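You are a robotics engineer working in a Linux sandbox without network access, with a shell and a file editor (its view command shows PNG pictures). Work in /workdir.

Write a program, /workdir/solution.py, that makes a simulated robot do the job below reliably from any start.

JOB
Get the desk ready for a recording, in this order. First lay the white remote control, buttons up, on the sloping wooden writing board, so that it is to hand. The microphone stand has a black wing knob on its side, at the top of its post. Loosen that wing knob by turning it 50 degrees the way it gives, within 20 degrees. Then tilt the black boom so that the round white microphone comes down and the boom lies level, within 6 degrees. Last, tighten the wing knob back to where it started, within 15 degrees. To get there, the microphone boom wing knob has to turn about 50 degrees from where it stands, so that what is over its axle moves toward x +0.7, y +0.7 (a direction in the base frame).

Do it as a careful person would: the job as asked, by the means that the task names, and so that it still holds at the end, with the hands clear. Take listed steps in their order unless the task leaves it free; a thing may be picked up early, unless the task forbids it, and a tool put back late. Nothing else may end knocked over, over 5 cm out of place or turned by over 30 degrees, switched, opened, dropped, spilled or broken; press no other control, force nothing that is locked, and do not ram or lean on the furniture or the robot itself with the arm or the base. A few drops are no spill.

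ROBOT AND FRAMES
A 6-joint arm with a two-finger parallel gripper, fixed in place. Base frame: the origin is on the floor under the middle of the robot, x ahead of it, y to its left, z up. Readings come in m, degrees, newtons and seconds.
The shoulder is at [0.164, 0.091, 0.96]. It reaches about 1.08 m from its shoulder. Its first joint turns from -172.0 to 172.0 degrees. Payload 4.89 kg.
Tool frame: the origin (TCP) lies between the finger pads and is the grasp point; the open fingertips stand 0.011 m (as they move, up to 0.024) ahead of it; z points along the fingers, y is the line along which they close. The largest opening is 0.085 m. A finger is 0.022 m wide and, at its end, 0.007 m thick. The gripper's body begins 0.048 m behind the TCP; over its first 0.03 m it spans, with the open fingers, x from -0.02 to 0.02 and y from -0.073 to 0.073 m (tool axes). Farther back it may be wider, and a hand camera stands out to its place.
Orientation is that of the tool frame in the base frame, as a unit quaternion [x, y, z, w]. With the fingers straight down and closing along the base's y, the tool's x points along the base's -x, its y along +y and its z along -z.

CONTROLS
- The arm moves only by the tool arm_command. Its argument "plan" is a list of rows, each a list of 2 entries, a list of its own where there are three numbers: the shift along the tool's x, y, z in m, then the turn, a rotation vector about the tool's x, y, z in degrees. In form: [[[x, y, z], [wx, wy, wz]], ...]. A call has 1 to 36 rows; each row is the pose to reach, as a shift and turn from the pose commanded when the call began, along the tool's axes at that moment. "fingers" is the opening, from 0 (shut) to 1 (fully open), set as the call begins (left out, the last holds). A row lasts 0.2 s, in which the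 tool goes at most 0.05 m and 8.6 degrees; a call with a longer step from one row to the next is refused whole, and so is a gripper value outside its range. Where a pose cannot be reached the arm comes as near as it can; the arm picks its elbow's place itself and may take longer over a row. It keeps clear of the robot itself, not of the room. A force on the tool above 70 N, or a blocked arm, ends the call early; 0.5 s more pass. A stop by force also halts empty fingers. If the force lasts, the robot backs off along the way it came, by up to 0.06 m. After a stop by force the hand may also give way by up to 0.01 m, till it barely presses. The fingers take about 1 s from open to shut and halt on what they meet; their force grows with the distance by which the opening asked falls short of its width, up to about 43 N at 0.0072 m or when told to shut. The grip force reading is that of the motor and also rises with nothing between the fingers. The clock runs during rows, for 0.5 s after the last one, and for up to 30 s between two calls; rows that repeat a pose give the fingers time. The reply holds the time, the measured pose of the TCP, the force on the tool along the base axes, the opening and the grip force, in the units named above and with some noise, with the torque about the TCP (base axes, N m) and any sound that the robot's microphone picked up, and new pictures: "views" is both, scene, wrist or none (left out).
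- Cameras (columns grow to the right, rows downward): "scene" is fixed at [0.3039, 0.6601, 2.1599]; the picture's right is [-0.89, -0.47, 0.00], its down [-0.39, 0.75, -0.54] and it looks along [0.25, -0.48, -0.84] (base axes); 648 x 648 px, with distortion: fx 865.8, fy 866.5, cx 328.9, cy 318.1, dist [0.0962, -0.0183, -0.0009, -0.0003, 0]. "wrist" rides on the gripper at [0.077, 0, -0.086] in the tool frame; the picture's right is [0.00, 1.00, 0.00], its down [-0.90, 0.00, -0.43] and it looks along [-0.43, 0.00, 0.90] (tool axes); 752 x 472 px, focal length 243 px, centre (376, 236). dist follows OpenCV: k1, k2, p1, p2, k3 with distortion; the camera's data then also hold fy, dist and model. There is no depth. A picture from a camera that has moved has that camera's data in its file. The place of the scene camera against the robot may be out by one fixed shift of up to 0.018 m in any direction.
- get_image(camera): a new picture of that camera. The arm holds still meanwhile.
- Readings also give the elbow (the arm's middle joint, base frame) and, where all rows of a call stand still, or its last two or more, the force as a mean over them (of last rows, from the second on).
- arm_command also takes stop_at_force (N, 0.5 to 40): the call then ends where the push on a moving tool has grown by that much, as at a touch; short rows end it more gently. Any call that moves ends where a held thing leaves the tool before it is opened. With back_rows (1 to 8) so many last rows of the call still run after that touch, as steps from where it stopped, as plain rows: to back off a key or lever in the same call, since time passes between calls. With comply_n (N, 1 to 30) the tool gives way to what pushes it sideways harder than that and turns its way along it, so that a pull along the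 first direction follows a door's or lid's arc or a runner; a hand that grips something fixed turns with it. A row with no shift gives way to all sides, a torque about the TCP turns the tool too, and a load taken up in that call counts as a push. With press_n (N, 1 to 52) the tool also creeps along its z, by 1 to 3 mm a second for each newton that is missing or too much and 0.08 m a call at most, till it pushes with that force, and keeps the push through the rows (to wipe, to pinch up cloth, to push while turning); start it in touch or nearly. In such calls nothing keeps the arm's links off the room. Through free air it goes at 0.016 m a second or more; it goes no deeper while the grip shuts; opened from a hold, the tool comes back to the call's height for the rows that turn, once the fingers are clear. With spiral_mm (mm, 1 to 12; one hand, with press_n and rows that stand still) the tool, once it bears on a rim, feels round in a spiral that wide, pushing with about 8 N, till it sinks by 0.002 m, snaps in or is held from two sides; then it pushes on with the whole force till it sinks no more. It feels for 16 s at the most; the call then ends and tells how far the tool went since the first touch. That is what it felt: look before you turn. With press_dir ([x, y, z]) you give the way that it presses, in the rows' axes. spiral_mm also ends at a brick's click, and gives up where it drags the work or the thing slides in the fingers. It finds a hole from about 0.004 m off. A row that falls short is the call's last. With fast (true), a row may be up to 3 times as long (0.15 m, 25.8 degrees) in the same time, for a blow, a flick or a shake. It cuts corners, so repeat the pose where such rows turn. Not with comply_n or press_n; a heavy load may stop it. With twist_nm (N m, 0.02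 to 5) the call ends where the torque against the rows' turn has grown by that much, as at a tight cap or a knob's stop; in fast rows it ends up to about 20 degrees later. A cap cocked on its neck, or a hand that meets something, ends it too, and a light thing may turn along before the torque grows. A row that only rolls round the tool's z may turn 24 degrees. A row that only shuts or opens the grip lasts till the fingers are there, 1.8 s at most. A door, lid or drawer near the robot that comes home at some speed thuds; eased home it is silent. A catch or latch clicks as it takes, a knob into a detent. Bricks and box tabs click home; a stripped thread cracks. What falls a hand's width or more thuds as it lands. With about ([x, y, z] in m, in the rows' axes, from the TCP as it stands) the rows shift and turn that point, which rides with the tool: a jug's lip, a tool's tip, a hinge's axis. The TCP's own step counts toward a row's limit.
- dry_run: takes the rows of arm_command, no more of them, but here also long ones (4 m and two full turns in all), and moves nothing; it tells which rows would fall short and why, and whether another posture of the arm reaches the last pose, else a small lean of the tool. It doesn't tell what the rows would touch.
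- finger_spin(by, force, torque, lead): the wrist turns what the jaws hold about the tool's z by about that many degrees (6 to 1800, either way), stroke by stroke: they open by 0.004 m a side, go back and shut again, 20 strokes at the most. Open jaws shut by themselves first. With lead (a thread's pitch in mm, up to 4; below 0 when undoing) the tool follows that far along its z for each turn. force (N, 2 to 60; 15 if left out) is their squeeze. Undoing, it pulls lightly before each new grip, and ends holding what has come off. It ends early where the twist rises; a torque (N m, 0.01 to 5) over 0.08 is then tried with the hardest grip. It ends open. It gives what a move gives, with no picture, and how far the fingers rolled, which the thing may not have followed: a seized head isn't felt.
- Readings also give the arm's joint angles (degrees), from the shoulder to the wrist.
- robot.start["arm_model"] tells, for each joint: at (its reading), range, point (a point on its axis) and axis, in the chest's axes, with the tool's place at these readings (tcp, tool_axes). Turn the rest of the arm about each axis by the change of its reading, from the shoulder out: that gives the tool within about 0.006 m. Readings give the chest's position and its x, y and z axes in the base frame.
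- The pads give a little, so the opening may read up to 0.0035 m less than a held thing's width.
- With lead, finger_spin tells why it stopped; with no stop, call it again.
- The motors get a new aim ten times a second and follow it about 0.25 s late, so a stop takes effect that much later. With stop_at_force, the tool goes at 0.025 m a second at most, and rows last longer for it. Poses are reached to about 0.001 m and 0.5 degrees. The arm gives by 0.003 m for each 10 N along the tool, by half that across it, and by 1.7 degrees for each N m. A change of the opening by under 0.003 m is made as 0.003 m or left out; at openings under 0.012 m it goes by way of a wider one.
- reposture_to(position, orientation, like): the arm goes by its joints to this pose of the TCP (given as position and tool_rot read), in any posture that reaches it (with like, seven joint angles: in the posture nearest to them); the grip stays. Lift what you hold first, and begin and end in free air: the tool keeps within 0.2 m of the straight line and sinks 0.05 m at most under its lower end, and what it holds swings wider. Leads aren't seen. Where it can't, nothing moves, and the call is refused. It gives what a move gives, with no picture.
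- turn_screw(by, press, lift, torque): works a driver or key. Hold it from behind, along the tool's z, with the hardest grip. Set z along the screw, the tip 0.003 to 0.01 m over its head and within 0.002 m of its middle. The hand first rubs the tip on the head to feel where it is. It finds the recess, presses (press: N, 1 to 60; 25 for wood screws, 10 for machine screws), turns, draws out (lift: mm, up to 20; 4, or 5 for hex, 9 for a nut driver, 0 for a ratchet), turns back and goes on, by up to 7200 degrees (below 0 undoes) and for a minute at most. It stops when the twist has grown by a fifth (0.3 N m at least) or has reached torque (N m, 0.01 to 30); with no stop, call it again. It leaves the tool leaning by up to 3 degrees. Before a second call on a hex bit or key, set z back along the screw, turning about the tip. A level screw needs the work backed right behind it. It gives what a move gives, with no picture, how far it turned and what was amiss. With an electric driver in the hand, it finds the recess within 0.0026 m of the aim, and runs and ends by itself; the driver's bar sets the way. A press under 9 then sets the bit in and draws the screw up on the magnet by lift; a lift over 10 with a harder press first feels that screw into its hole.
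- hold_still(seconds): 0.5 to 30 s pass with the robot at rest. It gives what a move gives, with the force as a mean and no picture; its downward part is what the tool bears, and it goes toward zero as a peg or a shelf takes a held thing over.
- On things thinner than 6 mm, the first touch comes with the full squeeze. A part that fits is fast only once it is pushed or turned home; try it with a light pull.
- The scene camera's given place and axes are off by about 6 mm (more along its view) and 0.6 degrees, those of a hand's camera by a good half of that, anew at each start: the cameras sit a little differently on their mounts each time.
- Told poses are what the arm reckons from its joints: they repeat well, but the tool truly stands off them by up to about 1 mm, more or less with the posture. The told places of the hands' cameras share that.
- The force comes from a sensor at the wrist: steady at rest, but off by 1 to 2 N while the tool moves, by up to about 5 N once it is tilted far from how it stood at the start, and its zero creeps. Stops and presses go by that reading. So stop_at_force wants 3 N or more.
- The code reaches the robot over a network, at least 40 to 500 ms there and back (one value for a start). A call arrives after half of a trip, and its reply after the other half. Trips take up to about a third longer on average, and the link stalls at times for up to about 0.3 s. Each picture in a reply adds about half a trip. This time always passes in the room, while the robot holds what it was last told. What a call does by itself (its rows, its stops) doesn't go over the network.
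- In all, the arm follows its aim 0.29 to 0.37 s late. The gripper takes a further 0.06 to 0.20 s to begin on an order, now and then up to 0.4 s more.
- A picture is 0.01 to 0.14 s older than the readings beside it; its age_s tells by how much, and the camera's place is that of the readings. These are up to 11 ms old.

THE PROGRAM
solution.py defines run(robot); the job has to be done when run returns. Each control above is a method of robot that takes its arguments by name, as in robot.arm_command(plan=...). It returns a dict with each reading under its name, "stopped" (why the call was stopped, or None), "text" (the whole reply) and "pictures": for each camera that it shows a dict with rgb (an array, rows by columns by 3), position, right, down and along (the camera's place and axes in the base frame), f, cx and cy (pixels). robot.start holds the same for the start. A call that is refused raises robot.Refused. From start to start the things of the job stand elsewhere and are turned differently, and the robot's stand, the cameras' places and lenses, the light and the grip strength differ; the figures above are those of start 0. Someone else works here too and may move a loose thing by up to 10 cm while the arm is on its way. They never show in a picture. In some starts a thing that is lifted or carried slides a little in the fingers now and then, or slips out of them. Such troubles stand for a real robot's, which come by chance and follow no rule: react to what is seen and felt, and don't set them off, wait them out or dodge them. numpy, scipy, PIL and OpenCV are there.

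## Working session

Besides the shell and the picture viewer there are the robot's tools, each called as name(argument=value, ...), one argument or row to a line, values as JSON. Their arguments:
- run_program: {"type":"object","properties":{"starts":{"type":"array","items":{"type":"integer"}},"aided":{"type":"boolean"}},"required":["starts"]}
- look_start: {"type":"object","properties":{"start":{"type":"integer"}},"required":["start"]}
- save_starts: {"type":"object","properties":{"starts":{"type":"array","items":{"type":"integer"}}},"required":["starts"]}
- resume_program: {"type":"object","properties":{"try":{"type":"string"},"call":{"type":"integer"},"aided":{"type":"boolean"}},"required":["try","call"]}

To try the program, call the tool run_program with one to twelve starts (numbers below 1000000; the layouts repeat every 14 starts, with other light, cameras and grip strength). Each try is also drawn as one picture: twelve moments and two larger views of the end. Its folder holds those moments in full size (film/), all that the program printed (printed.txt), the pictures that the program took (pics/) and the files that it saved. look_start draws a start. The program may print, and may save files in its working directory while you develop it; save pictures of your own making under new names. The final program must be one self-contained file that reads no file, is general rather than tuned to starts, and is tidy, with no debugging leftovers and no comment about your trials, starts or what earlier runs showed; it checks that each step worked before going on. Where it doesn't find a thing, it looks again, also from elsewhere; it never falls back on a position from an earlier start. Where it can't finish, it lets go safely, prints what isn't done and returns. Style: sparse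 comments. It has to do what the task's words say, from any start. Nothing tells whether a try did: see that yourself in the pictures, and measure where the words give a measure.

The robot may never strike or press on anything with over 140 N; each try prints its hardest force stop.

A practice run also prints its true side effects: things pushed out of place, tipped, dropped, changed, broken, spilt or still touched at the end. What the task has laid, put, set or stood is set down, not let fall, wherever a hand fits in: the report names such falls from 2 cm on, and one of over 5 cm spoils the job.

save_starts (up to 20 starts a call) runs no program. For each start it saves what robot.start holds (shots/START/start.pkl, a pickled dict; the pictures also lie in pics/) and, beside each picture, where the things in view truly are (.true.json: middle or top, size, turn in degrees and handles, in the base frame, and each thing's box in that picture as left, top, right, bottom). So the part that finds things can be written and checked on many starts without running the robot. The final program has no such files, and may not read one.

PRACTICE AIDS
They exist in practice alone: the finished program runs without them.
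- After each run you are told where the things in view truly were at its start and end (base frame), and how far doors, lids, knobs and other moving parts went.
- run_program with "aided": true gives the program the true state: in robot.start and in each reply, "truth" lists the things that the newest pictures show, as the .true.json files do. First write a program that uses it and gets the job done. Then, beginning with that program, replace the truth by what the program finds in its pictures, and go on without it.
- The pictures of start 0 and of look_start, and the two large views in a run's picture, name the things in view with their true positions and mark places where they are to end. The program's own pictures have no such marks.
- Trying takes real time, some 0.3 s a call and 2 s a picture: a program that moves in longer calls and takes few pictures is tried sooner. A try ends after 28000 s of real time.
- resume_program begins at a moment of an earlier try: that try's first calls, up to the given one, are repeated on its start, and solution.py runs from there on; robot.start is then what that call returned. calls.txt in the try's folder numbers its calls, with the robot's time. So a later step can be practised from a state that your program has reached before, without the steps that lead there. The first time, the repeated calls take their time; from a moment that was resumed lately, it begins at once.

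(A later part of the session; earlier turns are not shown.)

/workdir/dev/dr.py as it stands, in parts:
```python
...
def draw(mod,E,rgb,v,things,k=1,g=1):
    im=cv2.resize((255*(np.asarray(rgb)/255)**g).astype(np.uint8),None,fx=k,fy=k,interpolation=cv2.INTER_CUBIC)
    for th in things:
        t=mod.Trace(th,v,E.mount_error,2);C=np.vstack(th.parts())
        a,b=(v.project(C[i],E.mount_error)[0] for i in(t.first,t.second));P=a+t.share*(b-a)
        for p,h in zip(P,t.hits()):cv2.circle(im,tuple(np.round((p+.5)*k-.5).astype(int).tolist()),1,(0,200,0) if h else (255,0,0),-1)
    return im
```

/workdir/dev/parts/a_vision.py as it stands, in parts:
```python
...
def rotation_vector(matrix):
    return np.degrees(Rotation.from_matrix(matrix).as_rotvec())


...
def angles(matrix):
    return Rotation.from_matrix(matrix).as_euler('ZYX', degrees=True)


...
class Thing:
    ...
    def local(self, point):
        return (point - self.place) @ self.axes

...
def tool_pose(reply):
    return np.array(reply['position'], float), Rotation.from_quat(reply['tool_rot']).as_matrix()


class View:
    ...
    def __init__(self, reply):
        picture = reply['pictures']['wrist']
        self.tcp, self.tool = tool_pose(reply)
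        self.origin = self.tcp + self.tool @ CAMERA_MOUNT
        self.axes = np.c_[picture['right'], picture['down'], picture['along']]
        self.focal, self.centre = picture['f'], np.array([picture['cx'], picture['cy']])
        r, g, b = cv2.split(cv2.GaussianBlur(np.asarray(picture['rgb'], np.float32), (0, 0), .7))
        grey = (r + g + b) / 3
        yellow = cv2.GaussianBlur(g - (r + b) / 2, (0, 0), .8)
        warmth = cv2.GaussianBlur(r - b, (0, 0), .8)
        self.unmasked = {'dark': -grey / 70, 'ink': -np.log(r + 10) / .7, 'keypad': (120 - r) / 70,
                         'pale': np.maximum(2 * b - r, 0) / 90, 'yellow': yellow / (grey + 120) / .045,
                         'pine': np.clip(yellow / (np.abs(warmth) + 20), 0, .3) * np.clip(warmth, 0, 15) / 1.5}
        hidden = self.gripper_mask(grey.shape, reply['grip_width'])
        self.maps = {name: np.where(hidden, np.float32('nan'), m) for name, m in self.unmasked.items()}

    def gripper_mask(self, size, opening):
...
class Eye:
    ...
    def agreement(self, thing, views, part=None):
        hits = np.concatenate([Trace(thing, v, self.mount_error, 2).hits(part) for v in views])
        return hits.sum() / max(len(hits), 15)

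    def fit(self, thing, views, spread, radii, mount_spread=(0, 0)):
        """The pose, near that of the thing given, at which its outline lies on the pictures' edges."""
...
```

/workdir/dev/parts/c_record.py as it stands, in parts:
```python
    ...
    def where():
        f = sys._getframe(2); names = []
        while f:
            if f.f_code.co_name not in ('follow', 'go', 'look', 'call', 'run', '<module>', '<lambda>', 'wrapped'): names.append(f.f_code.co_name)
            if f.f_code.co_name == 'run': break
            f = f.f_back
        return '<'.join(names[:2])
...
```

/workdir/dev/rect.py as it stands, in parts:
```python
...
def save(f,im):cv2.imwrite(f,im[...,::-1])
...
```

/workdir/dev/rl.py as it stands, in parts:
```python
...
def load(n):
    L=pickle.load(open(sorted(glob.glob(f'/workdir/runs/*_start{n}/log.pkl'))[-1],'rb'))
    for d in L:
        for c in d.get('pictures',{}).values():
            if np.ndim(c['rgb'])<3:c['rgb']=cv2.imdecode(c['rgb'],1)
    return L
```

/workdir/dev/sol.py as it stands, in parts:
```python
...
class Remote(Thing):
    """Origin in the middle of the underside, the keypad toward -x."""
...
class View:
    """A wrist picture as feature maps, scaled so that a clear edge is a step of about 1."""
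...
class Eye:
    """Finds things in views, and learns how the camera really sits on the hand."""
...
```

```bash
cd /workdir/dev; cat parts/b_motion.py; cat parts/c_record.py; cat build.sh rl.py dr.py
```

```text
# Motion

class Arm:
    def __init__(self, robot):
        self.robot = robot
        self.take(robot.start)

    def take(self, reply):
        self.reply = reply
        self.tcp, self.tool = self.aim = tool_pose(reply)

    def rows(self, poses):
        origin, axes = self.aim
        return [[((place - origin) @ axes).tolist(), rotation_vector(axes.T @ tool).tolist()]
                for place, tool in poses]

    def reaches(self, *poses):
        return not self.robot.dry_run(plan=self.rows(poses)).get('would fall short')

    def follow(self, poses, loaded=False, opening=None, **options):
        """Runs through the poses; False if stopped. Under load the arm stands off what it was told."""
        if opening is not None:
            options['fingers'] = opening / STROKE
        views = options.pop('views', 'none')
        for i in range(0, len(poses), 36):
            part = poses[i:i + 36]
            last = i + 36 >= len(poses)
            self.take(self.robot.arm_command(plan=self.rows(part), views=views if last else 'none', **options))
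            if self.reply['stopped']:
                return False
            if loaded:
                self.aim = part[-1]
        return True

    def go(self, place, tool=None, step=.04, **options):
        origin, axes = self.aim
        turn = np.zeros(3) if tool is None else rotation_vector(axes.T @ tool)
        n = int(np.ceil(max(1, np.linalg.norm(place - origin) / step, np.linalg.norm(turn) / 7)))
        shares = [k / n for k in range(1, n + 1)] + [1, 1]
        return self.follow([(origin + (place - origin) * s, axes @ rotation(turn * s)) for s in shares], **options)

    def view(self):
        if 'wrist' not in self.reply.get('pictures', {}):
            self.follow([self.aim], views='wrist')
        return View(self.reply)

    def look(self, place, tool=None, **options):
        self.go(place, tool, views='wrist', **options)
        return self.view()

    def set_fingers(self, opening, **options):
        self.follow([self.aim] * 3, opening=opening, **options)

    def holds(self, width):
        return abs(self.reply['grip_width'] - width) < .005

    def back_off(self, distance):
        self.go(self.tcp - self.tool[:, 2] * distance)

    def swung(self, pose, pivot, axis, angle):
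        turn = rotation(axis * angle)
        return pivot + turn @ (pose[0] - pivot), turn @ pose[1]


# The job

class Job:
    LOOKOUTS = [(.6, -.17, 25), (.53, .08, 30), (.42, .16, 50), (.48, -.08, 5), (.58, -.3, -10)]
    LOOKOUT_HEIGHT = 1.28
    GRIP_LEAN = 20
    FINGER_REACH = .023
    REMOTE_OPENING = .064

    def __init__(self, robot):
        self.arm = Arm(robot)
        self.eye = Eye()
        self.overview = []
        self.stand = self.board = self.desk = self.knob_start = None
        self.carrying = False

    # Looking

    def rise(self):
        """Up and toward the robot, clear of everything on the desk."""
        tcp = self.arm.tcp
        radius = np.linalg.norm(tcp[:2])
        if radius > .75 and tcp[2] < .9:
            self.arm.go(tcp * [.93, .93, 1] + UP * .12)
        elif radius <= .75 and tcp[2] < self.LOOKOUT_HEIGHT - .05:
            self.arm.go(np.r_[tcp[:2], min(self.LOOKOUT_HEIGHT, tcp[2] + .2)])

    def search(self, name, find, fresh=True):
        """Looks over the desk from one place after another till find(views) gives the thing."""
        if fresh or not self.overview:
            self.overview = []
            self.rise()
        for x, y, heading in self.LOOKOUTS * 2:
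            if len(self.overview) == 2:
                thing = find(self.overview)
                if thing is not None:
                    return thing
            view = self.arm.look(np.array([x, y, self.LOOKOUT_HEIGHT]), lean(heading, 15), opening=STROKE)
            self.overview = self.overview[-1:] + [view]
        raise Failure(f'cannot find the {name}')

    def survey(self):
        self.rise()
        views = []
        for x, y, heading in self.LOOKOUTS:
            views.append(self.arm.look(np.array([x, y, self.LOOKOUT_HEIGHT]), lean(heading + 20, -22),
                                       opening=STROKE))
            if self.eye.calibrate(views):
                break
        self.stand = self.search('microphone stand', lambda views: self.eye.find_stand(views, 20, 0))
        self.desk = self.stand.place[2] - Stand.height

    def find_board_and_remote(self, fresh):
        def find(views):
            self.board = self.eye.find_board(views, self.desk)
            return self.board and self.eye.find_remote(views[-1], self.desk, self.board)

        return self.search('writing board, or the remote with its buttons up', find, fresh)

    # The remote

    def is_laid(self, remote):
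        return (self.board.covers(remote.at(Remote.footprint), -.01).all()
                and abs(self.board.local(remote.place)[2]) < .01
                and remote.axes[:, 2] @ self.board.axes[:, 2] > np.cos(np.radians(6)))

    def lay_remote(self, fresh=False):
        remote = None
        for _ in range(8):
            if remote is None:
                remote = self.find_board_and_remote(fresh)
                fresh = True
            if self.is_laid(remote):
                return
            remote, gripped = self.grip_remote(remote)
            if gripped:
                remote = self.look_back(self.carry(remote))
        raise Failure('the remote does not come to lie on the board')

    def grip_pose(self, remote):
        outward = remote.axes[:2, 0] @ remote.place[:2] > 0
        tool = remote.axes @ lean(0 if outward else 180, self.GRIP_LEAN)
        return remote.at(UP * .0065) - tool[:, 2] * self.FINGER_REACH, tool

    def grip_remote(self, remote):
        """Comes down on the remote by stages. Gives the remote as last seen, and whether it is held."""
        arm = self.arm
        for height, leeway in ((.085, .02), (.028, .006)):
            place, tool = self.grip_pose(remote)
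            guard = {'stop_at_force': 5} if height < .05 else {}
            view = arm.look(place + UP * height, tool, opening=self.REMOTE_OPENING, **guard)
            seen = self.eye.find_remote(view, self.desk, self.board, remote.place)
            if seen is None or np.linalg.norm(seen.place - remote.place) > leeway or self.is_laid(seen):
                arm.go(place + UP * .1)
                return seen, False
            remote = seen
        place, tool = self.grip_pose(remote)
        view = arm.look(place, tool, step=.003, stop_at_force=4)
        seen = self.eye.follow_remote(view, remote)
        if seen is not None and arm.tcp[2] < place[2] + .004:
            arm.set_fingers(0, views='wrist')
            if arm.holds(Remote.width):
                self.carrying = True
                return seen, True
            arm.set_fingers(self.REMOTE_OPENING)
        return self.look_back(remote), False

    def look_back(self, remote):
        """Lifts the open hand away and looks for the remote about where it was left."""
        arm = self.arm
        arm.go(arm.tcp + UP * .05)
        heading = np.degrees(np.arctan2(arm.tool[1, 2], arm.tool[0, 2]))
        view = arm.look(arm.tcp + attitude(heading) @ [-.08, 0, .1], lean(heading, 20), opening=STROKE)
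        self.board = self.eye.follow_board(view, self.board)
        return self.eye.find_remote(view, self.desk, self.board, remote.place)

    def hand_for(self, remote, place, axes):
        """The pose of the hand that brings the held remote to a place and attitude."""
        turn = axes @ remote.axes.T
        return place + turn @ (self.arm.tcp - remote.place), turn @ self.arm.tool

    def choose_spot(self, remote):
        """Along the board, in its lower half, and as near its middle as the arm reaches with ease."""
        board = self.board
        side = -np.sign(board.axes[:2, 0] @ board.place[:2])
        along_hand = np.sign(remote.axes[:, 0] @ -self.arm.tool[:, 0])
        axes = board.axes @ attitude(0 if along_hand == -side else 180)
        for share in np.linspace(0, 1, 6):
            spot = board.at([side * .115 * share, -.05 - .035 * share, 0])
            place, tool = self.hand_for(remote, spot, axes)
            if self.arm.reaches((place + unit(place * [1, 1, 0]) * .015 + UP * .01, tool)):
                break
        return Remote([*spot, *angles(axes)])

    def clear_height(self, place, axes):
        """The least height at which the remote and the fingers pass over the desk and the board."""
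        points = place + (Remote.footprint * [1.2, 2, 1]) @ axes.T
        over = self.board.covers(points, .01)
        needed = np.where(over, self.board.level_at(points) + .011, self.desk + .012)
        return place[2] + (needed - points[:, 2]).max()

    def hop(self, remote, goal, via):
        """One short, low stretch of the way; False if the remote met something."""
        way = (via - remote.place) * [1, 1, 0]
        share = min(1, .11 / max(np.linalg.norm(way), 1e-6))
        turn = rotation_vector(goal.axes @ remote.axes.T)
        stages = [(remote.place + way * s, rotation(turn * s) @ remote.axes) for s in np.linspace(0, share, 5)]
        height = max(self.clear_height(*stage) for stage in stages)
        place, axes = stages[-1]
        end = self.hand_for(remote, np.r_[place[:2], height], axes)
        if height > remote.place[2] + .002:
            self.arm.go(self.arm.tcp + UP * (height - remote.place[2]), step=.01)
            if not self.arm.holds(Remote.width):
                return True
        return self.arm.go(*end, step=.02, stop_at_force=7, views='wrist')

    def carry(self, remote):
        """Takes the held remote onto the board, or else back to where it lay, and lets go there."""
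        arm, source = self.arm, remote
        goal = planned_for = None
        for hops in range(30):
            if not arm.holds(Remote.width):
                break
            view = arm.view()
            seen = self.eye.follow_remote(view, remote) or remote
            slid = np.linalg.norm(seen.at(Remote.footprint) - remote.at(Remote.footprint), axis=1).max() > .006
            remote, self.board = seen, self.eye.follow_board(view, self.board)
            if hops >= 16:
                goal = source
            elif slid or self.board is not planned_for:
                goal, planned_for = self.choose_spot(remote), self.board
            before = arm.tcp, arm.tool
            if np.linalg.norm((goal.place - remote.place)[:2]) < .008:
                if self.set_down(remote, goal):
                    break
            elif not self.hop(remote, goal, self.waypoint(remote, goal)):
                arm.go(arm.tcp + UP * .02, step=.01)
            turn = arm.tool @ before[1].T
            remote = Remote([*arm.tcp + turn @ (remote.place - before[0]), *angles(turn @ remote.axes)])
        else:
            raise Failure('found no place to set the remote down')
        arm.set_fingers(self.REMOTE_OPENING)
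        self.carrying = False
        return remote

    def waypoint(self, remote, goal):
        """The way leads over the low part of the board's end, so that a slip is only a short fall."""
        here, there = self.board.local(remote.place), self.board.local(goal.place)
        if abs(here[0]) > Board.half[0] + .06 > abs(there[0]) and here[1] > there[1] + .03:
            return self.board.at([np.sign(here[0]) * (Board.half[0] + .1), there[1], 0])
        return goal.place

    def set_down(self, remote, goal):
        """Lowers the remote till it touches; False if nothing is there to bear it."""
        place, tool = self.hand_for(remote, goal.place, goal.axes)
        if not self.arm.go(place - UP * .009, tool, step=.002, stop_at_force=4):
            return True
        if not self.arm.holds(Remote.width):
            return True
        self.arm.go(place + UP * .015, step=.01)
        return False

    # The stand

    def viewpoints(self):
        stand = self.stand
        side = lean(stand.heading - 90, 50)
        return [(stand.at([0, .03, .16]), lean(stand.heading, 0)),
                (stand.at([-.08, .12, .1]), lean(stand.heading, 30)),
                (stand.at([-.11, .08, .075]), lean(stand.heading - 45, 50)),
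                (stand.at(Stand.knob) - side[:, 2] * .07, side)]

    def measure_stand(self, from_side):
        """Goes round the stand, from above to the knob's side or back; False if it is not there."""
        views = []
        for n in (3, 2, 1, 0) if from_side else (0, 1, 2, 3):
            views.append(self.arm.look(*self.viewpoints()[n], opening=STROKE))
            stand = self.eye.follow_stand(views, self.stand)
            if stand is None:
                return False
            self.stand = stand
        stand = self.eye.read_knob(views, self.stand)
        self.stand = stand or self.stand
        return stand is not None

    def approach_stand(self):
        """From afar to the knob's side, with the stand measured."""
        for attempt in range(4):
            view = self.arm.look(self.stand.at([-.13, -.08, .24]), lean(self.stand.heading, 0), opening=STROKE)
            stand = self.eye.follow_stand([view], self.stand)
            if stand is not None and self.measure_stand(from_side=False):
                return
            self.stand = self.search('microphone stand', lambda views: self.eye.find_stand(
                views, self.stand.tilt, self.stand.turned))
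        raise Failure('cannot make out the microphone stand and its knob')

    def inspect(self, from_side):
        """Measures the stand; tells whether the hand ends at the knob's side or above the boom."""
        if self.measure_stand(from_side):
            return not from_side
        self.rise()
        self.approach_stand()
        return True

    def set_knob(self, angle, tolerance):
        for _ in range(4):
            if abs(self.stand.turned - angle) < tolerance:
                return
            if not self.at_side:
                self.at_side = self.inspect(from_side=False)
            self.turn_knob(angle)
            self.at_side = self.inspect(from_side=True)
        if abs(self.stand.turned - angle) >= tolerance:
            raise Failure(f'the knob stands {abs(self.stand.turned - angle):.0f} degrees off')

    def turn_knob(self, angle):
        """Takes the wing by its two ends, slanting from above, and swings the hand round its axle."""
        arm, stand = self.arm, self.stand
        knob = stand.at(Stand.knob)
        for slant in (50, 44, 38, 32):
            tool = lean(stand.heading - 90, slant)
            grip = knob - tool[:, 2] * .013, tool
            sweep = [arm.swung(grip, knob, stand.axle, a) for a in np.linspace(stand.turned, angle, 11)]
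            before, after = [(place - axes[:, 2] * .05, axes) for place, axes in (sweep[0], sweep[-1])]
            if arm.reaches(before, *sweep, after):
                break
        else:
            raise Failure('the knob is out of reach')
        view = arm.look(*before, opening=.052)
        seen = self.eye.follow_stand([view], stand)
        if seen is None or np.linalg.norm(seen.place - stand.place) > .004:
            return
        if arm.go(*sweep[0], stop_at_force=5):
            arm.set_fingers(0)
            if arm.holds(Stand.knob_length):
                steps = np.linspace(0, angle - stand.turned, 17)[1:]
                poses = [arm.swung(arm.aim, knob, stand.axle, a) for a in steps]
                if arm.follow(poses + poses[-1:] * 2, loaded=True, twist_nm=1):
                    self.stand = Stand([*stand.pose[:5], angle])
            arm.set_fingers(.05)
        arm.back_off(.06)

    def loosen_knob(self):
        self.approach_stand()
        self.at_side = True
        self.knob_start = self.stand.turned
        self.set_knob(self.knob_start + KNOB_TURN, 9)

    def tighten_knob(self):
        self.set_knob(self.knob_start + 1, 7)

    def level_boom(self):
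        for _ in range(4):
            if abs(self.stand.tilt) < 2.5:
                return
            if abs(self.stand.turned - self.knob_start - KNOB_TURN) > 15:
                self.set_knob(self.knob_start + KNOB_TURN, 9)
            if self.at_side:
                self.at_side = self.inspect(from_side=True)
                continue
            self.tilt_boom()
            self.at_side = self.inspect(from_side=False)
        if abs(self.stand.tilt) >= 2.5:
            raise Failure(f'the boom stands {self.stand.tilt:.0f} degrees off level')

    def tilt_boom(self):
        """Grips the rod over the stand's foot, where a push cannot tip it, and leads it down."""
        arm, stand = self.arm, self.stand
        tool = stand.shaft @ lean(0, 0)
        rod = stand.on_boom(X * .095)
        view = arm.look(rod - tool[:, 2] * .07, tool, opening=.042)
        seen = self.eye.follow_stand([view], stand)
        if seen is None or np.linalg.norm(seen.on_boom(X * .095) - rod) > .004:
            return
        if arm.go(rod - tool[:, 2] * .012, tool, stop_at_force=5):
            arm.set_fingers(0)
            if arm.holds(.014):
                self.lead_boom()
            arm.set_fingers(.04)
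        arm.back_off(.08)

    def lead_boom(self):
        arm, stand = self.arm, self.stand

        def elevation():
            x, _, z = stand.local(arm.tcp)
            return np.degrees(np.arctan2(z, x))

        grip, offset = arm.aim, stand.tilt - elevation()
        tilt, give = stand.tilt, .002
        for _ in range(14):
            goal = max(tilt - 4, 0)
            place, tool = arm.swung(grip, stand.place, stand.axle, stand.tilt - goal)
            moved = arm.go(place - UP * give, tool, step=.003, loaded=True, stop_at_force=22)
            if not arm.holds(.014):
                break
            tilt = elevation() + offset
            if tilt < .8 or not moved or np.linalg.norm(arm.reply['wrist_force']) > 28:
                break
            give = np.clip(give + .08 * np.radians(tilt - goal), 0, .009)
        self.stand = Stand([*stand.pose[:4], tilt, stand.turned])

    def let_go(self):
        arm = self.arm
        if self.carrying:
            arm.go(arm.tcp - UP * .1, step=.002, stop_at_force=4)
        if arm.reply['grasp_force'] > 5:
            arm.set_fingers(min(STROKE, arm.reply['grip_width'] + .022))
            arm.back_off(.06)
        self.rise()


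def run(robot):
    job = Job(robot)
    steps = [('find the desk and the stand', job.survey),
             ('lay the remote on the board', job.lay_remote),
             ('loosen the wing knob', job.loosen_knob),
             ('level the boom', job.level_boom),
             ('tighten the wing knob', job.tighten_knob),
             ('check that the remote still lies on the board', lambda: job.lay_remote(fresh=True))]
    for n, (_, step) in enumerate(steps):
        try:
            step()
        except (Failure, robot.Refused) as reason:
            print(f'Stopped: {reason}. Not done:', '; '.join(name for name, _ in steps[n:]))
            job.let_go()
            return
    print('The remote lies on the board, the boom is level and the knob is tight.')


# ---- development recorder (not part of the final program)
import pickle, sys, time, traceback
_run = run
def run(robot):
    log, lines = [], []
    def where():
        f = sys._getframe(2); names = []
        while f:
            if f.f_code.co_name not in ('follow', 'go', 'look', 'call', 'run', '<module>', '<lambda>', 'wrapped'): names.append(f.f_code.co_name)
            if f.f_code.co_name == 'run': break
            f = f.f_back
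        return '<'.join(names[:2])
    class Spy:
        Refused = robot.Refused; start = robot.start
        def __getattr__(s, name):
            def call(**k):
                r = getattr(robot, name)(**k); w = where()
                if name == 'dry_run': lines.append(f"  dry {w} {'short' if r.get('would fall short') else 'ok'}"); return r
                d = {a: b for a, b in r.items() if a not in ('scene', 'wrist')}; d['tag'] = w; log.append(d)
                lines.append(f"{len(log)-1} t{r['t']:.0f} {w} p{r['position']} F{r['wrist_force']} w{r['grip_width']} {r['grasp_force']} {'PIC' if r.get('pictures') else ''} {(r['stopped'] or '')[:60]} {[x for x in r['text'].splitlines() if 'sound' in x or 'heard' in x] or ''}")
                return r
            return call
    def spy(name):
        f = getattr(Eye, name)
        if hasattr(f, 'orig'): f = f.orig
        def wrapped(s, v, *a, **k):
            r = f(s, v, *a, **k); vs = v if isinstance(v, list) else [v]
            if name == 'calibrate': lines.append(f"    calibrate {r} {np.round(s.mount_error * ([1e3] * 3 + [1] * 3), 1).tolist()} {[round(float(s.agreement(Pads(np.zeros(6)), [vs[-1].in_tool_frame()], p)), 2) for p in (0, 1)]}"); return r
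            if name == 'follow_board' and r is a[0]: return r
            lines.append(f"    {name} " + ('None' if r is None else f"{np.round(r.pose[:3], 4).tolist()} {np.round(r.pose[3:], 1).tolist()} {[round(float(s.agreement(r, [x])), 2) for x in vs]}" + (f" wing {s.agreement(r, vs, 7):.2f} cal {np.round(s.mount_error * ([1e3] * 3 + [1] * 3), 1).tolist()}" if name == 'read_knob' else '')))
            return r
        wrapped.orig = f; setattr(Eye, name, wrapped)
    for n in ('calibrate', 'find_stand', 'find_board', 'find_remote', 'follow_board', 'follow_remote', 'follow_stand', 'read_knob'): spy(n)
    try: _run(Spy())
    finally:
        open('lines.txt', 'w').write('\n'.join(lines) + '\n')
        for d in log:
            for c in d.get('pictures', {}).values(): c['rgb'] = cv2.imencode('.webp', np.asarray(c['rgb']), [cv2.IMWRITE_WEBP_QUALITY, 101])[1]
        pickle.dump(log, open('log.pkl', 'wb'))
cd /workdir/dev; cat parts/a_vision.py parts/b_motion.py > sol.py
if [ "$1" = final ]; then cp sol.py ../solution.py; else cat sol.py parts/c_record.py > ../solution.py; fi
python3 -m pyflakes sol.py 2>/dev/null; python3 -c "import sol"
import pickle,glob,cv2,numpy as np
def load(n):
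    L=pickle.load(open(sorted(glob.glob(f'/workdir/runs/*_start{n}/log.pkl'))[-1],'rb'))
    for d in L:
        for c in d.get('pictures',{}).values():
            if np.ndim(c['rgb'])<3:c['rgb']=cv2.imdecode(c['rgb'],1)
    return L
import sys;sys.path.insert(0,'/workdir/dev/parts')
import numpy as np,cv2
def draw(mod,E,rgb,v,things,k=1,g=1):
    im=cv2.resize((255*(np.asarray(rgb)/255)**g).astype(np.uint8),None,fx=k,fy=k,interpolation=cv2.INTER_CUBIC)
    for th in things:
        t=mod.Trace(th,v,E.mount_error,2);C=np.vstack(th.parts())
        a,b=(v.project(C[i],E.mount_error)[0] for i in(t.first,t.second));P=a+t.share*(b-a)
        for p,h in zip(P,t.hits()):cv2.circle(im,tuple(np.round((p+.5)*k-.5).astype(int).tolist()),1,(0,200,0) if h else (255,0,0),-1)
    return im
```

```bash
cd /workdir/dev; cat ../runs/008_start108/lines.txt | cut -c1-200 | head -60; cat ../runs/008_start106/lines.txt | cut -c1-200 | head -50
```

```text
0 t2 rise<survey p[0.487, -0.2778, 1.2796] F[0.3, -0.2, -0.5] w0.0852 0.0   
1 t4 survey p[0.5993, -0.1697, 1.2804] F[1.0, 0.1, 0.1] w0.0852 0.0 PIC  
    calibrate True [0.6, 2.1, 7.4, 0.0, -0.0, -0.1] [0.82, 0.58]
2 t7 search<survey p[0.5998, -0.1706, 1.2804] F[0.0, -0.1, -0.1] w0.0852 0.0 PIC  
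3 t10 search<survey p[0.5291, 0.0799, 1.2804] F[0.0, -0.6, -0.3] w0.0852 0.3 PIC  
    find_stand [0.653, 0.299, 0.9811] [45.9, 23.7, 0.0] [0.94, 0.78]
    find_board [1.0733, -0.3609, 0.7509] [314.8, 0.4, 9.9] [0.61, 0.92]
    find_remote [0.7979, 0.0217, 0.7097] [-17.8, 1.1, 0.0] [0.93]
4 t17 grip_remote<lay_remote p[0.7916, 0.0242, 0.8238] F[-0.2, 0.1, -0.2] w0.0644 0.0 PIC  
    find_remote [0.8001, 0.0198, 0.707] [-17.9, 0.2, 0.0] [0.94]
5 t21 grip_remote<lay_remote p[0.7929, 0.0225, 0.7638] F[-0.2, 0.4, 0.0] w0.0644 0.2 PIC  
    find_remote [0.8004, 0.0202, 0.707] [-17.8, -0.1, 0.1] [0.85]
6 t24 grip_remote<lay_remote p[0.7933, 0.0226, 0.7341] F[-0.8, 0.1, 0.0] w0.0644 0.0 PIC  
    follow_remote None
7 t26 look_back<grip_remote p[0.7935, 0.0224, 0.7842] F[-0.2, 0.1, -0.2] w0.0644 0.1   
8 t27 look_back<grip_remote p[0.7169, 0.0463, 0.884] F[0.2, 0.2, -0.4] w0.0852 0.1 PIC  
    find_remote [0.8009, 0.0196, 0.7061] [-17.9, 0.1, -0.1] [0.92]
9 t29 grip_remote<lay_remote p[0.7934, 0.0224, 0.8191] F[-0.4, 0.2, 0.1] w0.0644 0.0 PIC  
    find_remote [0.8001, 0.02, 0.7068] [-18.0, 0.3, -0.0] [0.94]
10 t33 grip_remote<lay_remote p[0.7928, 0.0225, 0.7634] F[-0.2, -0.2, 0.4] w0.0644 0.1 PIC  
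    find_remote [0.8002, 0.0199, 0.7071] [-17.9, 0.2, 0.4] [0.86]
11 t36 grip_remote<lay_remote p[0.7931, 0.0224, 0.7351] F[-0.1, -0.1, 0.4] w0.0644 0.0 PIC  
    follow_remote None
12 t38 look_back<grip_remote p[0.7929, 0.0224, 0.785] F[-0.2, 0.2, -0.4] w0.0644 0.0   
13 t39 look_back<grip_remote p[0.7153, 0.0448, 0.8849] F[0.1, 0.0, 0.1] w0.0852 0.1 PIC  
    find_remote [0.8005, 0.0199, 0.7064] [-17.9, 0.3, -0.2] [0.89]
14 t41 grip_remote<lay_remote p[0.7932, 0.0227, 0.8194] F[-0.2, 0.0, 0.4] w0.0644 0.0 PIC  
    find_remote [0.7998, 0.0199, 0.7069] [-17.9, 0.2, -0.0] [0.91]
15 t45 grip_remote<lay_remote p[0.7921, 0.0219, 0.7626] F[-0.2, 0.3, 0.3] w0.0644 0.0 PIC  
    find_remote None
16 t46 grip_remote<lay_remote p[0.7929, 0.0224, 0.8353] F[-0.4, 0.4, -0.4] w0.0644 0.0   
17 t48 rise<search p[0.7373, 0.0206, 0.9557] F[0.1, 0.4, -0.4] w0.0644 0.0   
18 t52 search<find_board_and_remote p[0.6, -0.1709, 1.2791] F[0.2, 0.1, -0.4] w0.0852 0.1 PIC  
19 t54 search<find_board_and_remote p[0.5309, 0.0797, 1.2812] F[0.4, -0.8, -0.2] w0.0852 0.1 PIC  
    find_board [1.072, -0.362, 0.7506] [314.5, 0.3, 9.9] [0.87, 0.74]
    find_remote [0.7983, 0.0217, 0.7089] [-17.8, 1.0, -0.1] [0.91]
20 t61 grip_remote<lay_remote p[0.7928, 0.0244, 0.8226] F[-0.4, 0.1, 0.1] w0.0644 0.0 PIC  
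    find_remote [0.8, 0.02, 0.707] [-17.9, 0.3, -0.0] [0.9]
21 t64 grip_remote<lay_remote p[0.7929, 0.0231, 0.763] F[-0.6, 0.2, 0.0] w0.0644 0.1 PIC  
    find_remote [0.8003, 0.0202, 0.7068] [-17.8, 0.2, 0.3] [0.84]
22 t68 grip_remote<lay_remote p[0.7932, 0.0222, 0.7353] F[-0.2, 0.0, 0.0] w0.0644 0.0 PIC  
    follow_remote None
23 t69 look_back<grip_remote p[0.7929, 0.0222, 0.7858] F[-0.4, -0.1, -0.7] w0.0644 0.1   
24 t71 look_back<grip_remote p[0.7164, 0.0449, 0.8853] F[-0.3, 0.2, -0.4] w0.0852 0.1 PIC  
    find_remote [0.8007, 0.0198, 0.7063] [-17.9, 0.2, -0.2] [0.91]
25 t73 grip_remote<lay_remote p[0.7931, 0.0223, 0.8196] F[-0.4, 0.7, 0.3] w0.0644 0.1 PIC  
    find_remote [0.8002, 0.0201, 0.707] [-17.9, 0.2, 0.1] [0.91]
26 t76 grip_remote<lay_remote p[0.793, 0.0224, 0.7631] F[-0.2, 0.5, 0.1] w0.0644 0.0 PIC  
    find_remote [0.8006, 0.0202, 0.7068] [-17.8, 0.1, 0.2] [0.87]
27 t80 grip_remote<lay_remote p[0.7929, 0.022, 0.7352] F[0.0, 0.0, 0.5] w0.0644 0.1 PIC  
    follow_remote None
28 t81 look_back<grip_remote p[0.7926, 0.0223, 0.7855] F[-0.2, 0.0, -0.4] w0.0644 0.0   
29 t83 look_back<grip_remote p[0.7167, 0.0448, 0.8854] F[-0.3, -0.1, -0.4] w0.0852 0.1 PIC  
    find_remote [0.8007, 0.0199, 0.7067] [-17.9, 0.3, -0.2] [0.91]
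30 t85 grip_remote<lay_remote p[0.7933, 0.023, 0.8197] F[-0.6, 0.6, 0.0] w0.0644 0.0 PIC  
    find_remote [0.7999, 0.02, 0.7069] [-17.9, 0.2, -0.1] [0.91]
31 t88 grip_remote<lay_remote p[0.793, 0.0225, 0.7631] F[-0.2, 0.2, -0.1] w0.0644 0.0 PIC  
    find_remote [0.8003, 0.0197, 0.7068] [-17.8, -0.1, 0.1] [0.87]
32 t92 grip_remote<lay_remote p[0.7925, 0.0222, 0.735] F[-0.4, 0.1, -0.4] w0.0644 0.0 PIC  
    follow_remote None
0 t2 rise<survey p[0.3476, 0.3224, 1.2802] F[0.1, 0.6, -0.4] w0.0852 0.0   
1 t6 survey p[0.5997, -0.1705, 1.2802] F[0.1, 0.2, 1.5] w0.0852 0.1 PIC  
    calibrate True [2.3, 1.6, 4.9, -0.1, 0.0, -0.0] [0.82, 0.52]
2 t8 search<survey p[0.6003, -0.1693, 1.2804] F[-0.3, 0.6, -0.6] w0.0852 0.0 PIC  
3 t11 search<survey p[0.5313, 0.0802, 1.2789] F[0.0, -0.2, -0.1] w0.0852 0.0 PIC  
    find_stand [0.6224, 0.2648, 0.9789] [45.3, 24.5, 0.0] [0.89, 0.84]
    find_board [1.0124, -0.3689, 0.7485] [313.8, -0.2, 10.3] [0.83, 0.69]
    find_remote [0.7682, -0.0163, 0.7073] [-18.0, 0.6, 0.0] [0.97]
4 t19 grip_remote<lay_remote p[0.7603, -0.0145, 0.8204] F[0.4, -0.2, 0.3] w0.0643 0.0 PIC  
    find_remote [0.7662, -0.0159, 0.708] [-18.2, -0.0, -0.1] [0.92]
5 t22 grip_remote<lay_remote p[0.7596, -0.0135, 0.765] F[1.5, -0.4, 0.0] w0.0643 0.0 PIC  
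    find_remote [0.7665, -0.0159, 0.7079] [-18.1, -0.3, 0.2] [0.86]
6 t26 grip_remote<lay_remote p[0.7583, -0.0136, 0.7357] F[0.9, -0.1, 0.1] w0.0643 0.1 PIC  
    follow_remote [0.7655, -0.0157, 0.7085] [-18.4, 0.1, 0.2] [0.64]
7 t28 set_fingers<grip_remote p[0.7584, -0.0136, 0.7359] F[1.2, -0.2, 0.6] w0.0403 41.6 PIC  
    follow_remote [0.7669, -0.0165, 0.708] [-18.2, -0.9, 0.3] [0.66]
  dry reaches<choose_spot ok
8 t30 hop<carry p[0.7588, -0.0136, 0.7532] F[1.1, 0.1, -0.5] w0.0403 41.7   
9 t36 hop<carry p[0.7526, -0.123, 0.7529] F[0.9, 0.5, -0.1] w0.0403 41.8 PIC  
    follow_remote [0.7622, -0.1278, 0.7303] [-38.5, -6.3, 7.1] [0.57]
  dry reaches<choose_spot short
  dry reaches<choose_spot ok
10 t38 hop<carry p[0.7525, -0.123, 0.7563] F[0.8, 0.0, 0.0] w0.0403 41.5   
11 t41 hop<carry p[0.7459, -0.1776, 0.7568] F[1.1, 0.6, -0.5] w0.0403 41.9 PIC  
    follow_remote [0.7546, -0.1821, 0.7333] [-47.3, -1.7, 10.9] [0.58]
12 t43 hop<carry p[0.7462, -0.1777, 0.7715] F[0.8, 0.6, -1.0] w0.0403 42.0   
13 t45 hop<carry p[0.77, -0.2019, 0.7717] F[0.7, 0.0, -0.6] w0.0403 42.0 PIC stopped in row 3: the force on the tool changed by as much a 
14 t47 carry<lay_remote p[0.77, -0.2015, 0.7922] F[-0.2, -0.4, -1.0] w0.0403 41.7   
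15 t48 view<carry p[0.77, -0.2015, 0.7921] F[0.1, -0.2, -0.9] w0.0403 41.3 PIC  
    follow_remote [0.7779, -0.2053, 0.7686] [-46.5, -0.1, 10.6] [0.57]
16 t54 hop<carry p[0.8456, -0.2818, 0.7739] F[-0.1, 0.2, 2.7] w0.0403 42.1 PIC  
    follow_remote [0.8538, -0.2851, 0.7507] [-45.9, -0.6, 10.5] [0.57]
17 t60 hop<carry p[0.9226, -0.3605, 0.7725] F[-1.1, 0.7, 4.2] w0.0403 41.5 PIC  
    follow_remote [0.9311, -0.3653, 0.7503] [-48.0, -4.0, 10.9] [0.55]
  dry reaches<choose_spot short
  dry reaches<choose_spot short
  dry reaches<choose_spot ok
18 t62 hop<carry p[0.9227, -0.3607, 0.7754] F[0.3, -0.2, -0.6] w0.0403 41.3   
19 t64 hop<carry p[0.9279, -0.3755, 0.7784] F[0.9, 0.0, -0.7] w0.0403 41.7 PIC  
    follow_remote [0.9352, -0.3778, 0.7554] [-44.4, 1.8, 10.0] [0.56]
20 t66 set_down<carry p[0.9281, -0.376, 0.7753] F[-0.2, 0.8, 0.2] w0.0403 41.6  stopped in row 5: the force on the tool changed by as much a 
21 t68 set_fingers<carry p[0.9275, -0.375, 0.7752] F[0.1, 0.4, -0.4] w0.0641 0.0   
22 t70 look_back<lay_remote p[0.9274, -0.3755, 0.8257] F[0.8, 0.2, -0.8] w0.0641 0.0   
23 t72 look_back<lay_remote p[0.8476, -0.3691, 0.9252] F[0.8, -0.3, -0.7] w0.0852 0.0 PIC  
    find_remote [0.9363, -0.3753, 0.7363] [-44.2, -0.4, 10.3] [0.72]
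24 t77 approach_stand<loosen_knob p[0.5858, 0.1147, 1.2197] F[0.1, -0.4, 0.0] w0.0852 0.0 PIC  
    follow_stand [0.6221, 0.2655, 0.9784] [44.8, 25.6, 0.0] [0.79]
25 t79 measure_stand<approach_stand p[0.6006, 0.2856, 1.1382] F[0.2, -0.1, 0.2] w0.0852 0.1 PIC  
    follow_stand [0.6219, 0.2652, 0.9787] [44.9, 25.0, 0.0] [0.96]
26 t82 measure_stand<approach_stand p[0.4801, 0.2936, 1.0793] F[0.0, 0.3, -1.1] w0.0852 0.0 PIC  
```

```bash
cd /workdir/dev; cat > t1.py <<'E'
import sol,rl,dr,numpy as np,cv2
from PIL import Image
ims=[]
for st,idx,cal,pose in ((108,6,[0.6,2.1,7.4,0,0,-.1],[0.8004,0.0202,0.707,-17.8,-0.1,0.1]),(106,7,[2.3,1.6,4.9,-.1,0,0],[0.7665,-0.0159,0.7079,-18.1,-0.3,0.2])):
    L=rl.load(st);E=sol.Eye();E.mount_error=np.array(cal)*([1e-3]*3+[1]*3)
    v=sol.View(L[idx]);hid=np.isnan(v.maps['pale']);v.maps=v.unmasked
    rgb=L[idx]['pictures']['wrist']['rgb']
    im=dr.draw(sol,E,rgb,v,[sol.Remote(pose)],2)
    c,_=cv2.findContours(cv2.resize(hid.astype(np.uint8),None,fx=2,fy=2),cv2.RETR_LIST,cv2.CHAIN_APPROX_NONE)
    cv2.drawContours(im,c,-1,(0,0,255),1)
    ims.append(im[200:944,400:1100])
Image.fromarray(np.hstack(ims)).save('o.png')
E
python3 t1.py
```

```text
(no output)
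```

View /workdir/dev/o.png

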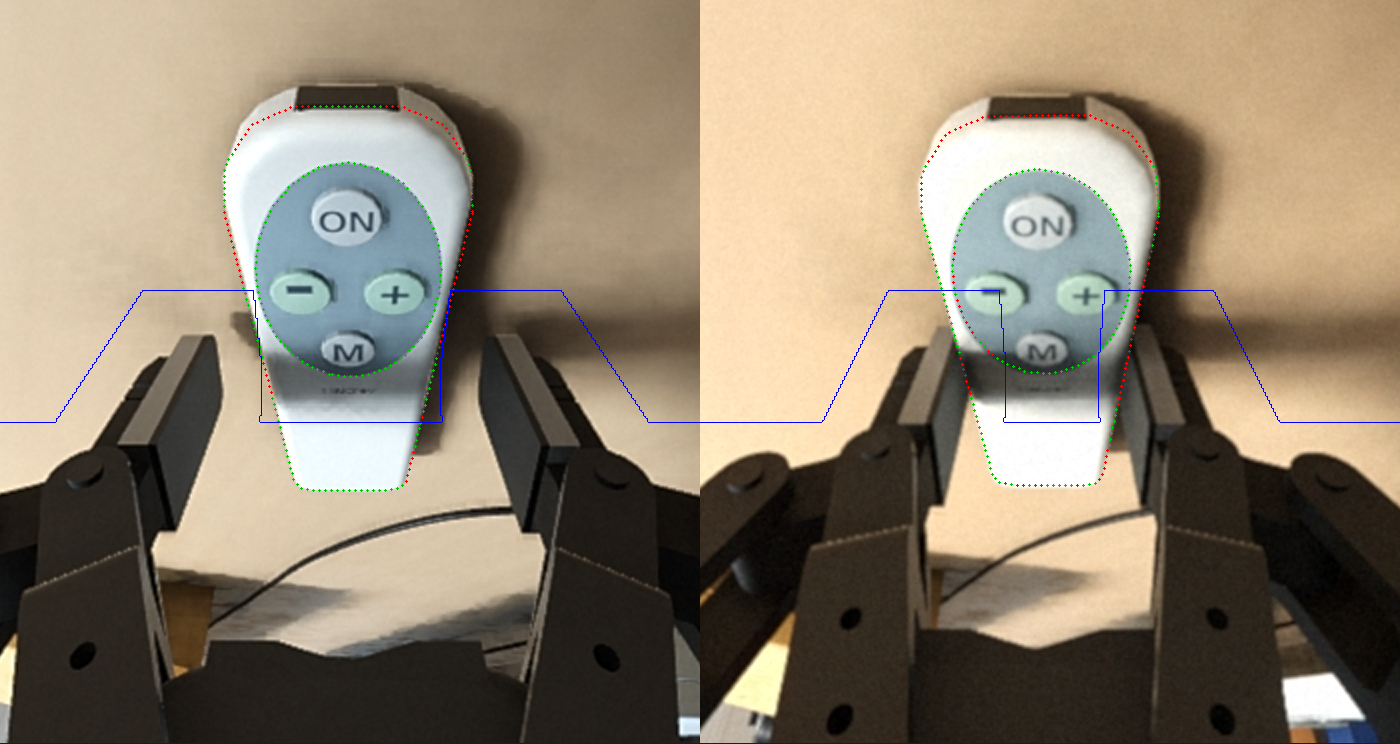

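```bash
cd /workdir/dev; python3 - <<'E'
s=open('parts/a_vision.py').read()
s=s.replace("""        self.maps = {name: np.where(hidden, np.float32('nan'), m) for name, m in self.unmasked.items()}
""","""        self.maps = {name: m if name in Remote.maps else np.where(hidden, np.float32('nan'), m)
                     for name, m in self.unmasked.items()}
""")
open('parts/a_vision.py','w').write(s)
E
sh build.sh; cat > t2.py <<'E'
import sol,rl,re,glob,numpy as np,sys
np.set_printoptions(precision=1,suppress=True,linewidth=200)
def calof(st):
    t=open(sorted(glob.glob(f'/workdir/runs/*_start{st}/lines.txt'))[-1]).read()
    c=eval(re.findall(r'calibrate \w+ (\[.*?\])',t)[-1]);return np.array(c)*([1e-3]*3+[1]*3),t
def one(st):
    out=[]
    L=rl.load(st);E=sol.Eye();E.mount_error,t=calof(st)
    ls=t.splitlines();rem=None;last=None;held=None
    for l in ls:
        m=re.match(r'(\d+) t',l)
        if m:last=int(m[1]);continue
        if l.strip().startswith('find_remote ['):
            a=re.findall(r'\[.*?\]',l);rem=sol.Remote(eval(a[0])+eval(a[1]));held=None
        if l.strip().startswith('follow_remote'):
            v=sol.View(L[last]);tcp,tool=sol.tool_pose(L[last])
            pred=rem
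            if L[last]['grip_width']<.045:
                if held is None:held=tcp,tool
                T=tool@held[1].T;pred=sol.Remote([*tcp+T@(rem.place-held[0]),*sol.angles(T@rem.axes)])
            f=E.fit(pred,[v],(.004,.004,.004,1.5,6,1),(24,16,11,8,5,3,2,2))[0]
            g=E.fit(pred,[v],(.001,.001,.0005,1,.5,.5),(5,3,2,2))[0]
            ag=lambda r:[round(float(E.agreement(r,[v],p)),2) for p in(0,1)]
            out.append(f"{st} {last} {L[last]['tag'][:8]} pred {ag(pred)} tight {ag(g)} {pred.local(g.place)*1e3} wide {ag(f)} {pred.local(f.place)*1e3} {sol.rotation_vector(pred.axes.T@f.axes)}")
    return out
if __name__=='__main__':
    from multiprocessing import Pool
    for o in Pool(4).map(one,[int(a) for a in sys.argv[1:]]):print('\n'.join(o[:9]))
E
nproc; python3 t2.py 101 102 103 104 105 106 107 108 109
```

```text
2multiprocessing.pool.RemoteTraceback: 
"""
Traceback (most recent call last):
  File "/workdir/dev/t2.py", line 8, in one
    L=rl.load(st);E=sol.Eye();E.mount_error,t=calof(st)
                                              ~~~~~^^^^
  File "/workdir/dev/t2.py", line 5, in calof
    c=eval(re.findall(r'calibrate \w+ (\[.*?\])',t)[-1]);return np.array(c)*([1e-3]*3+[1]*3),t
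           ~~~~~~~~~~~~~~~~~~~~~~~~~~~~~~~~~~~~~~~~^^^^
IndexError: list index out of range
"""

The above exception was the direct cause of the following exception:

Traceback (most recent call last):
  File "/workdir/dev/t2.py", line 28, in <module>
    for o in Pool(4).map(one,[int(a) for a in sys.argv[1:]]):print('\n'.join(o[:9]))
             ~~~~~~~~~~~^^^^^^^^^^^^^^^^^^^^^^^^^^^^^^^^^^^^
IndexError: list index out of range
```

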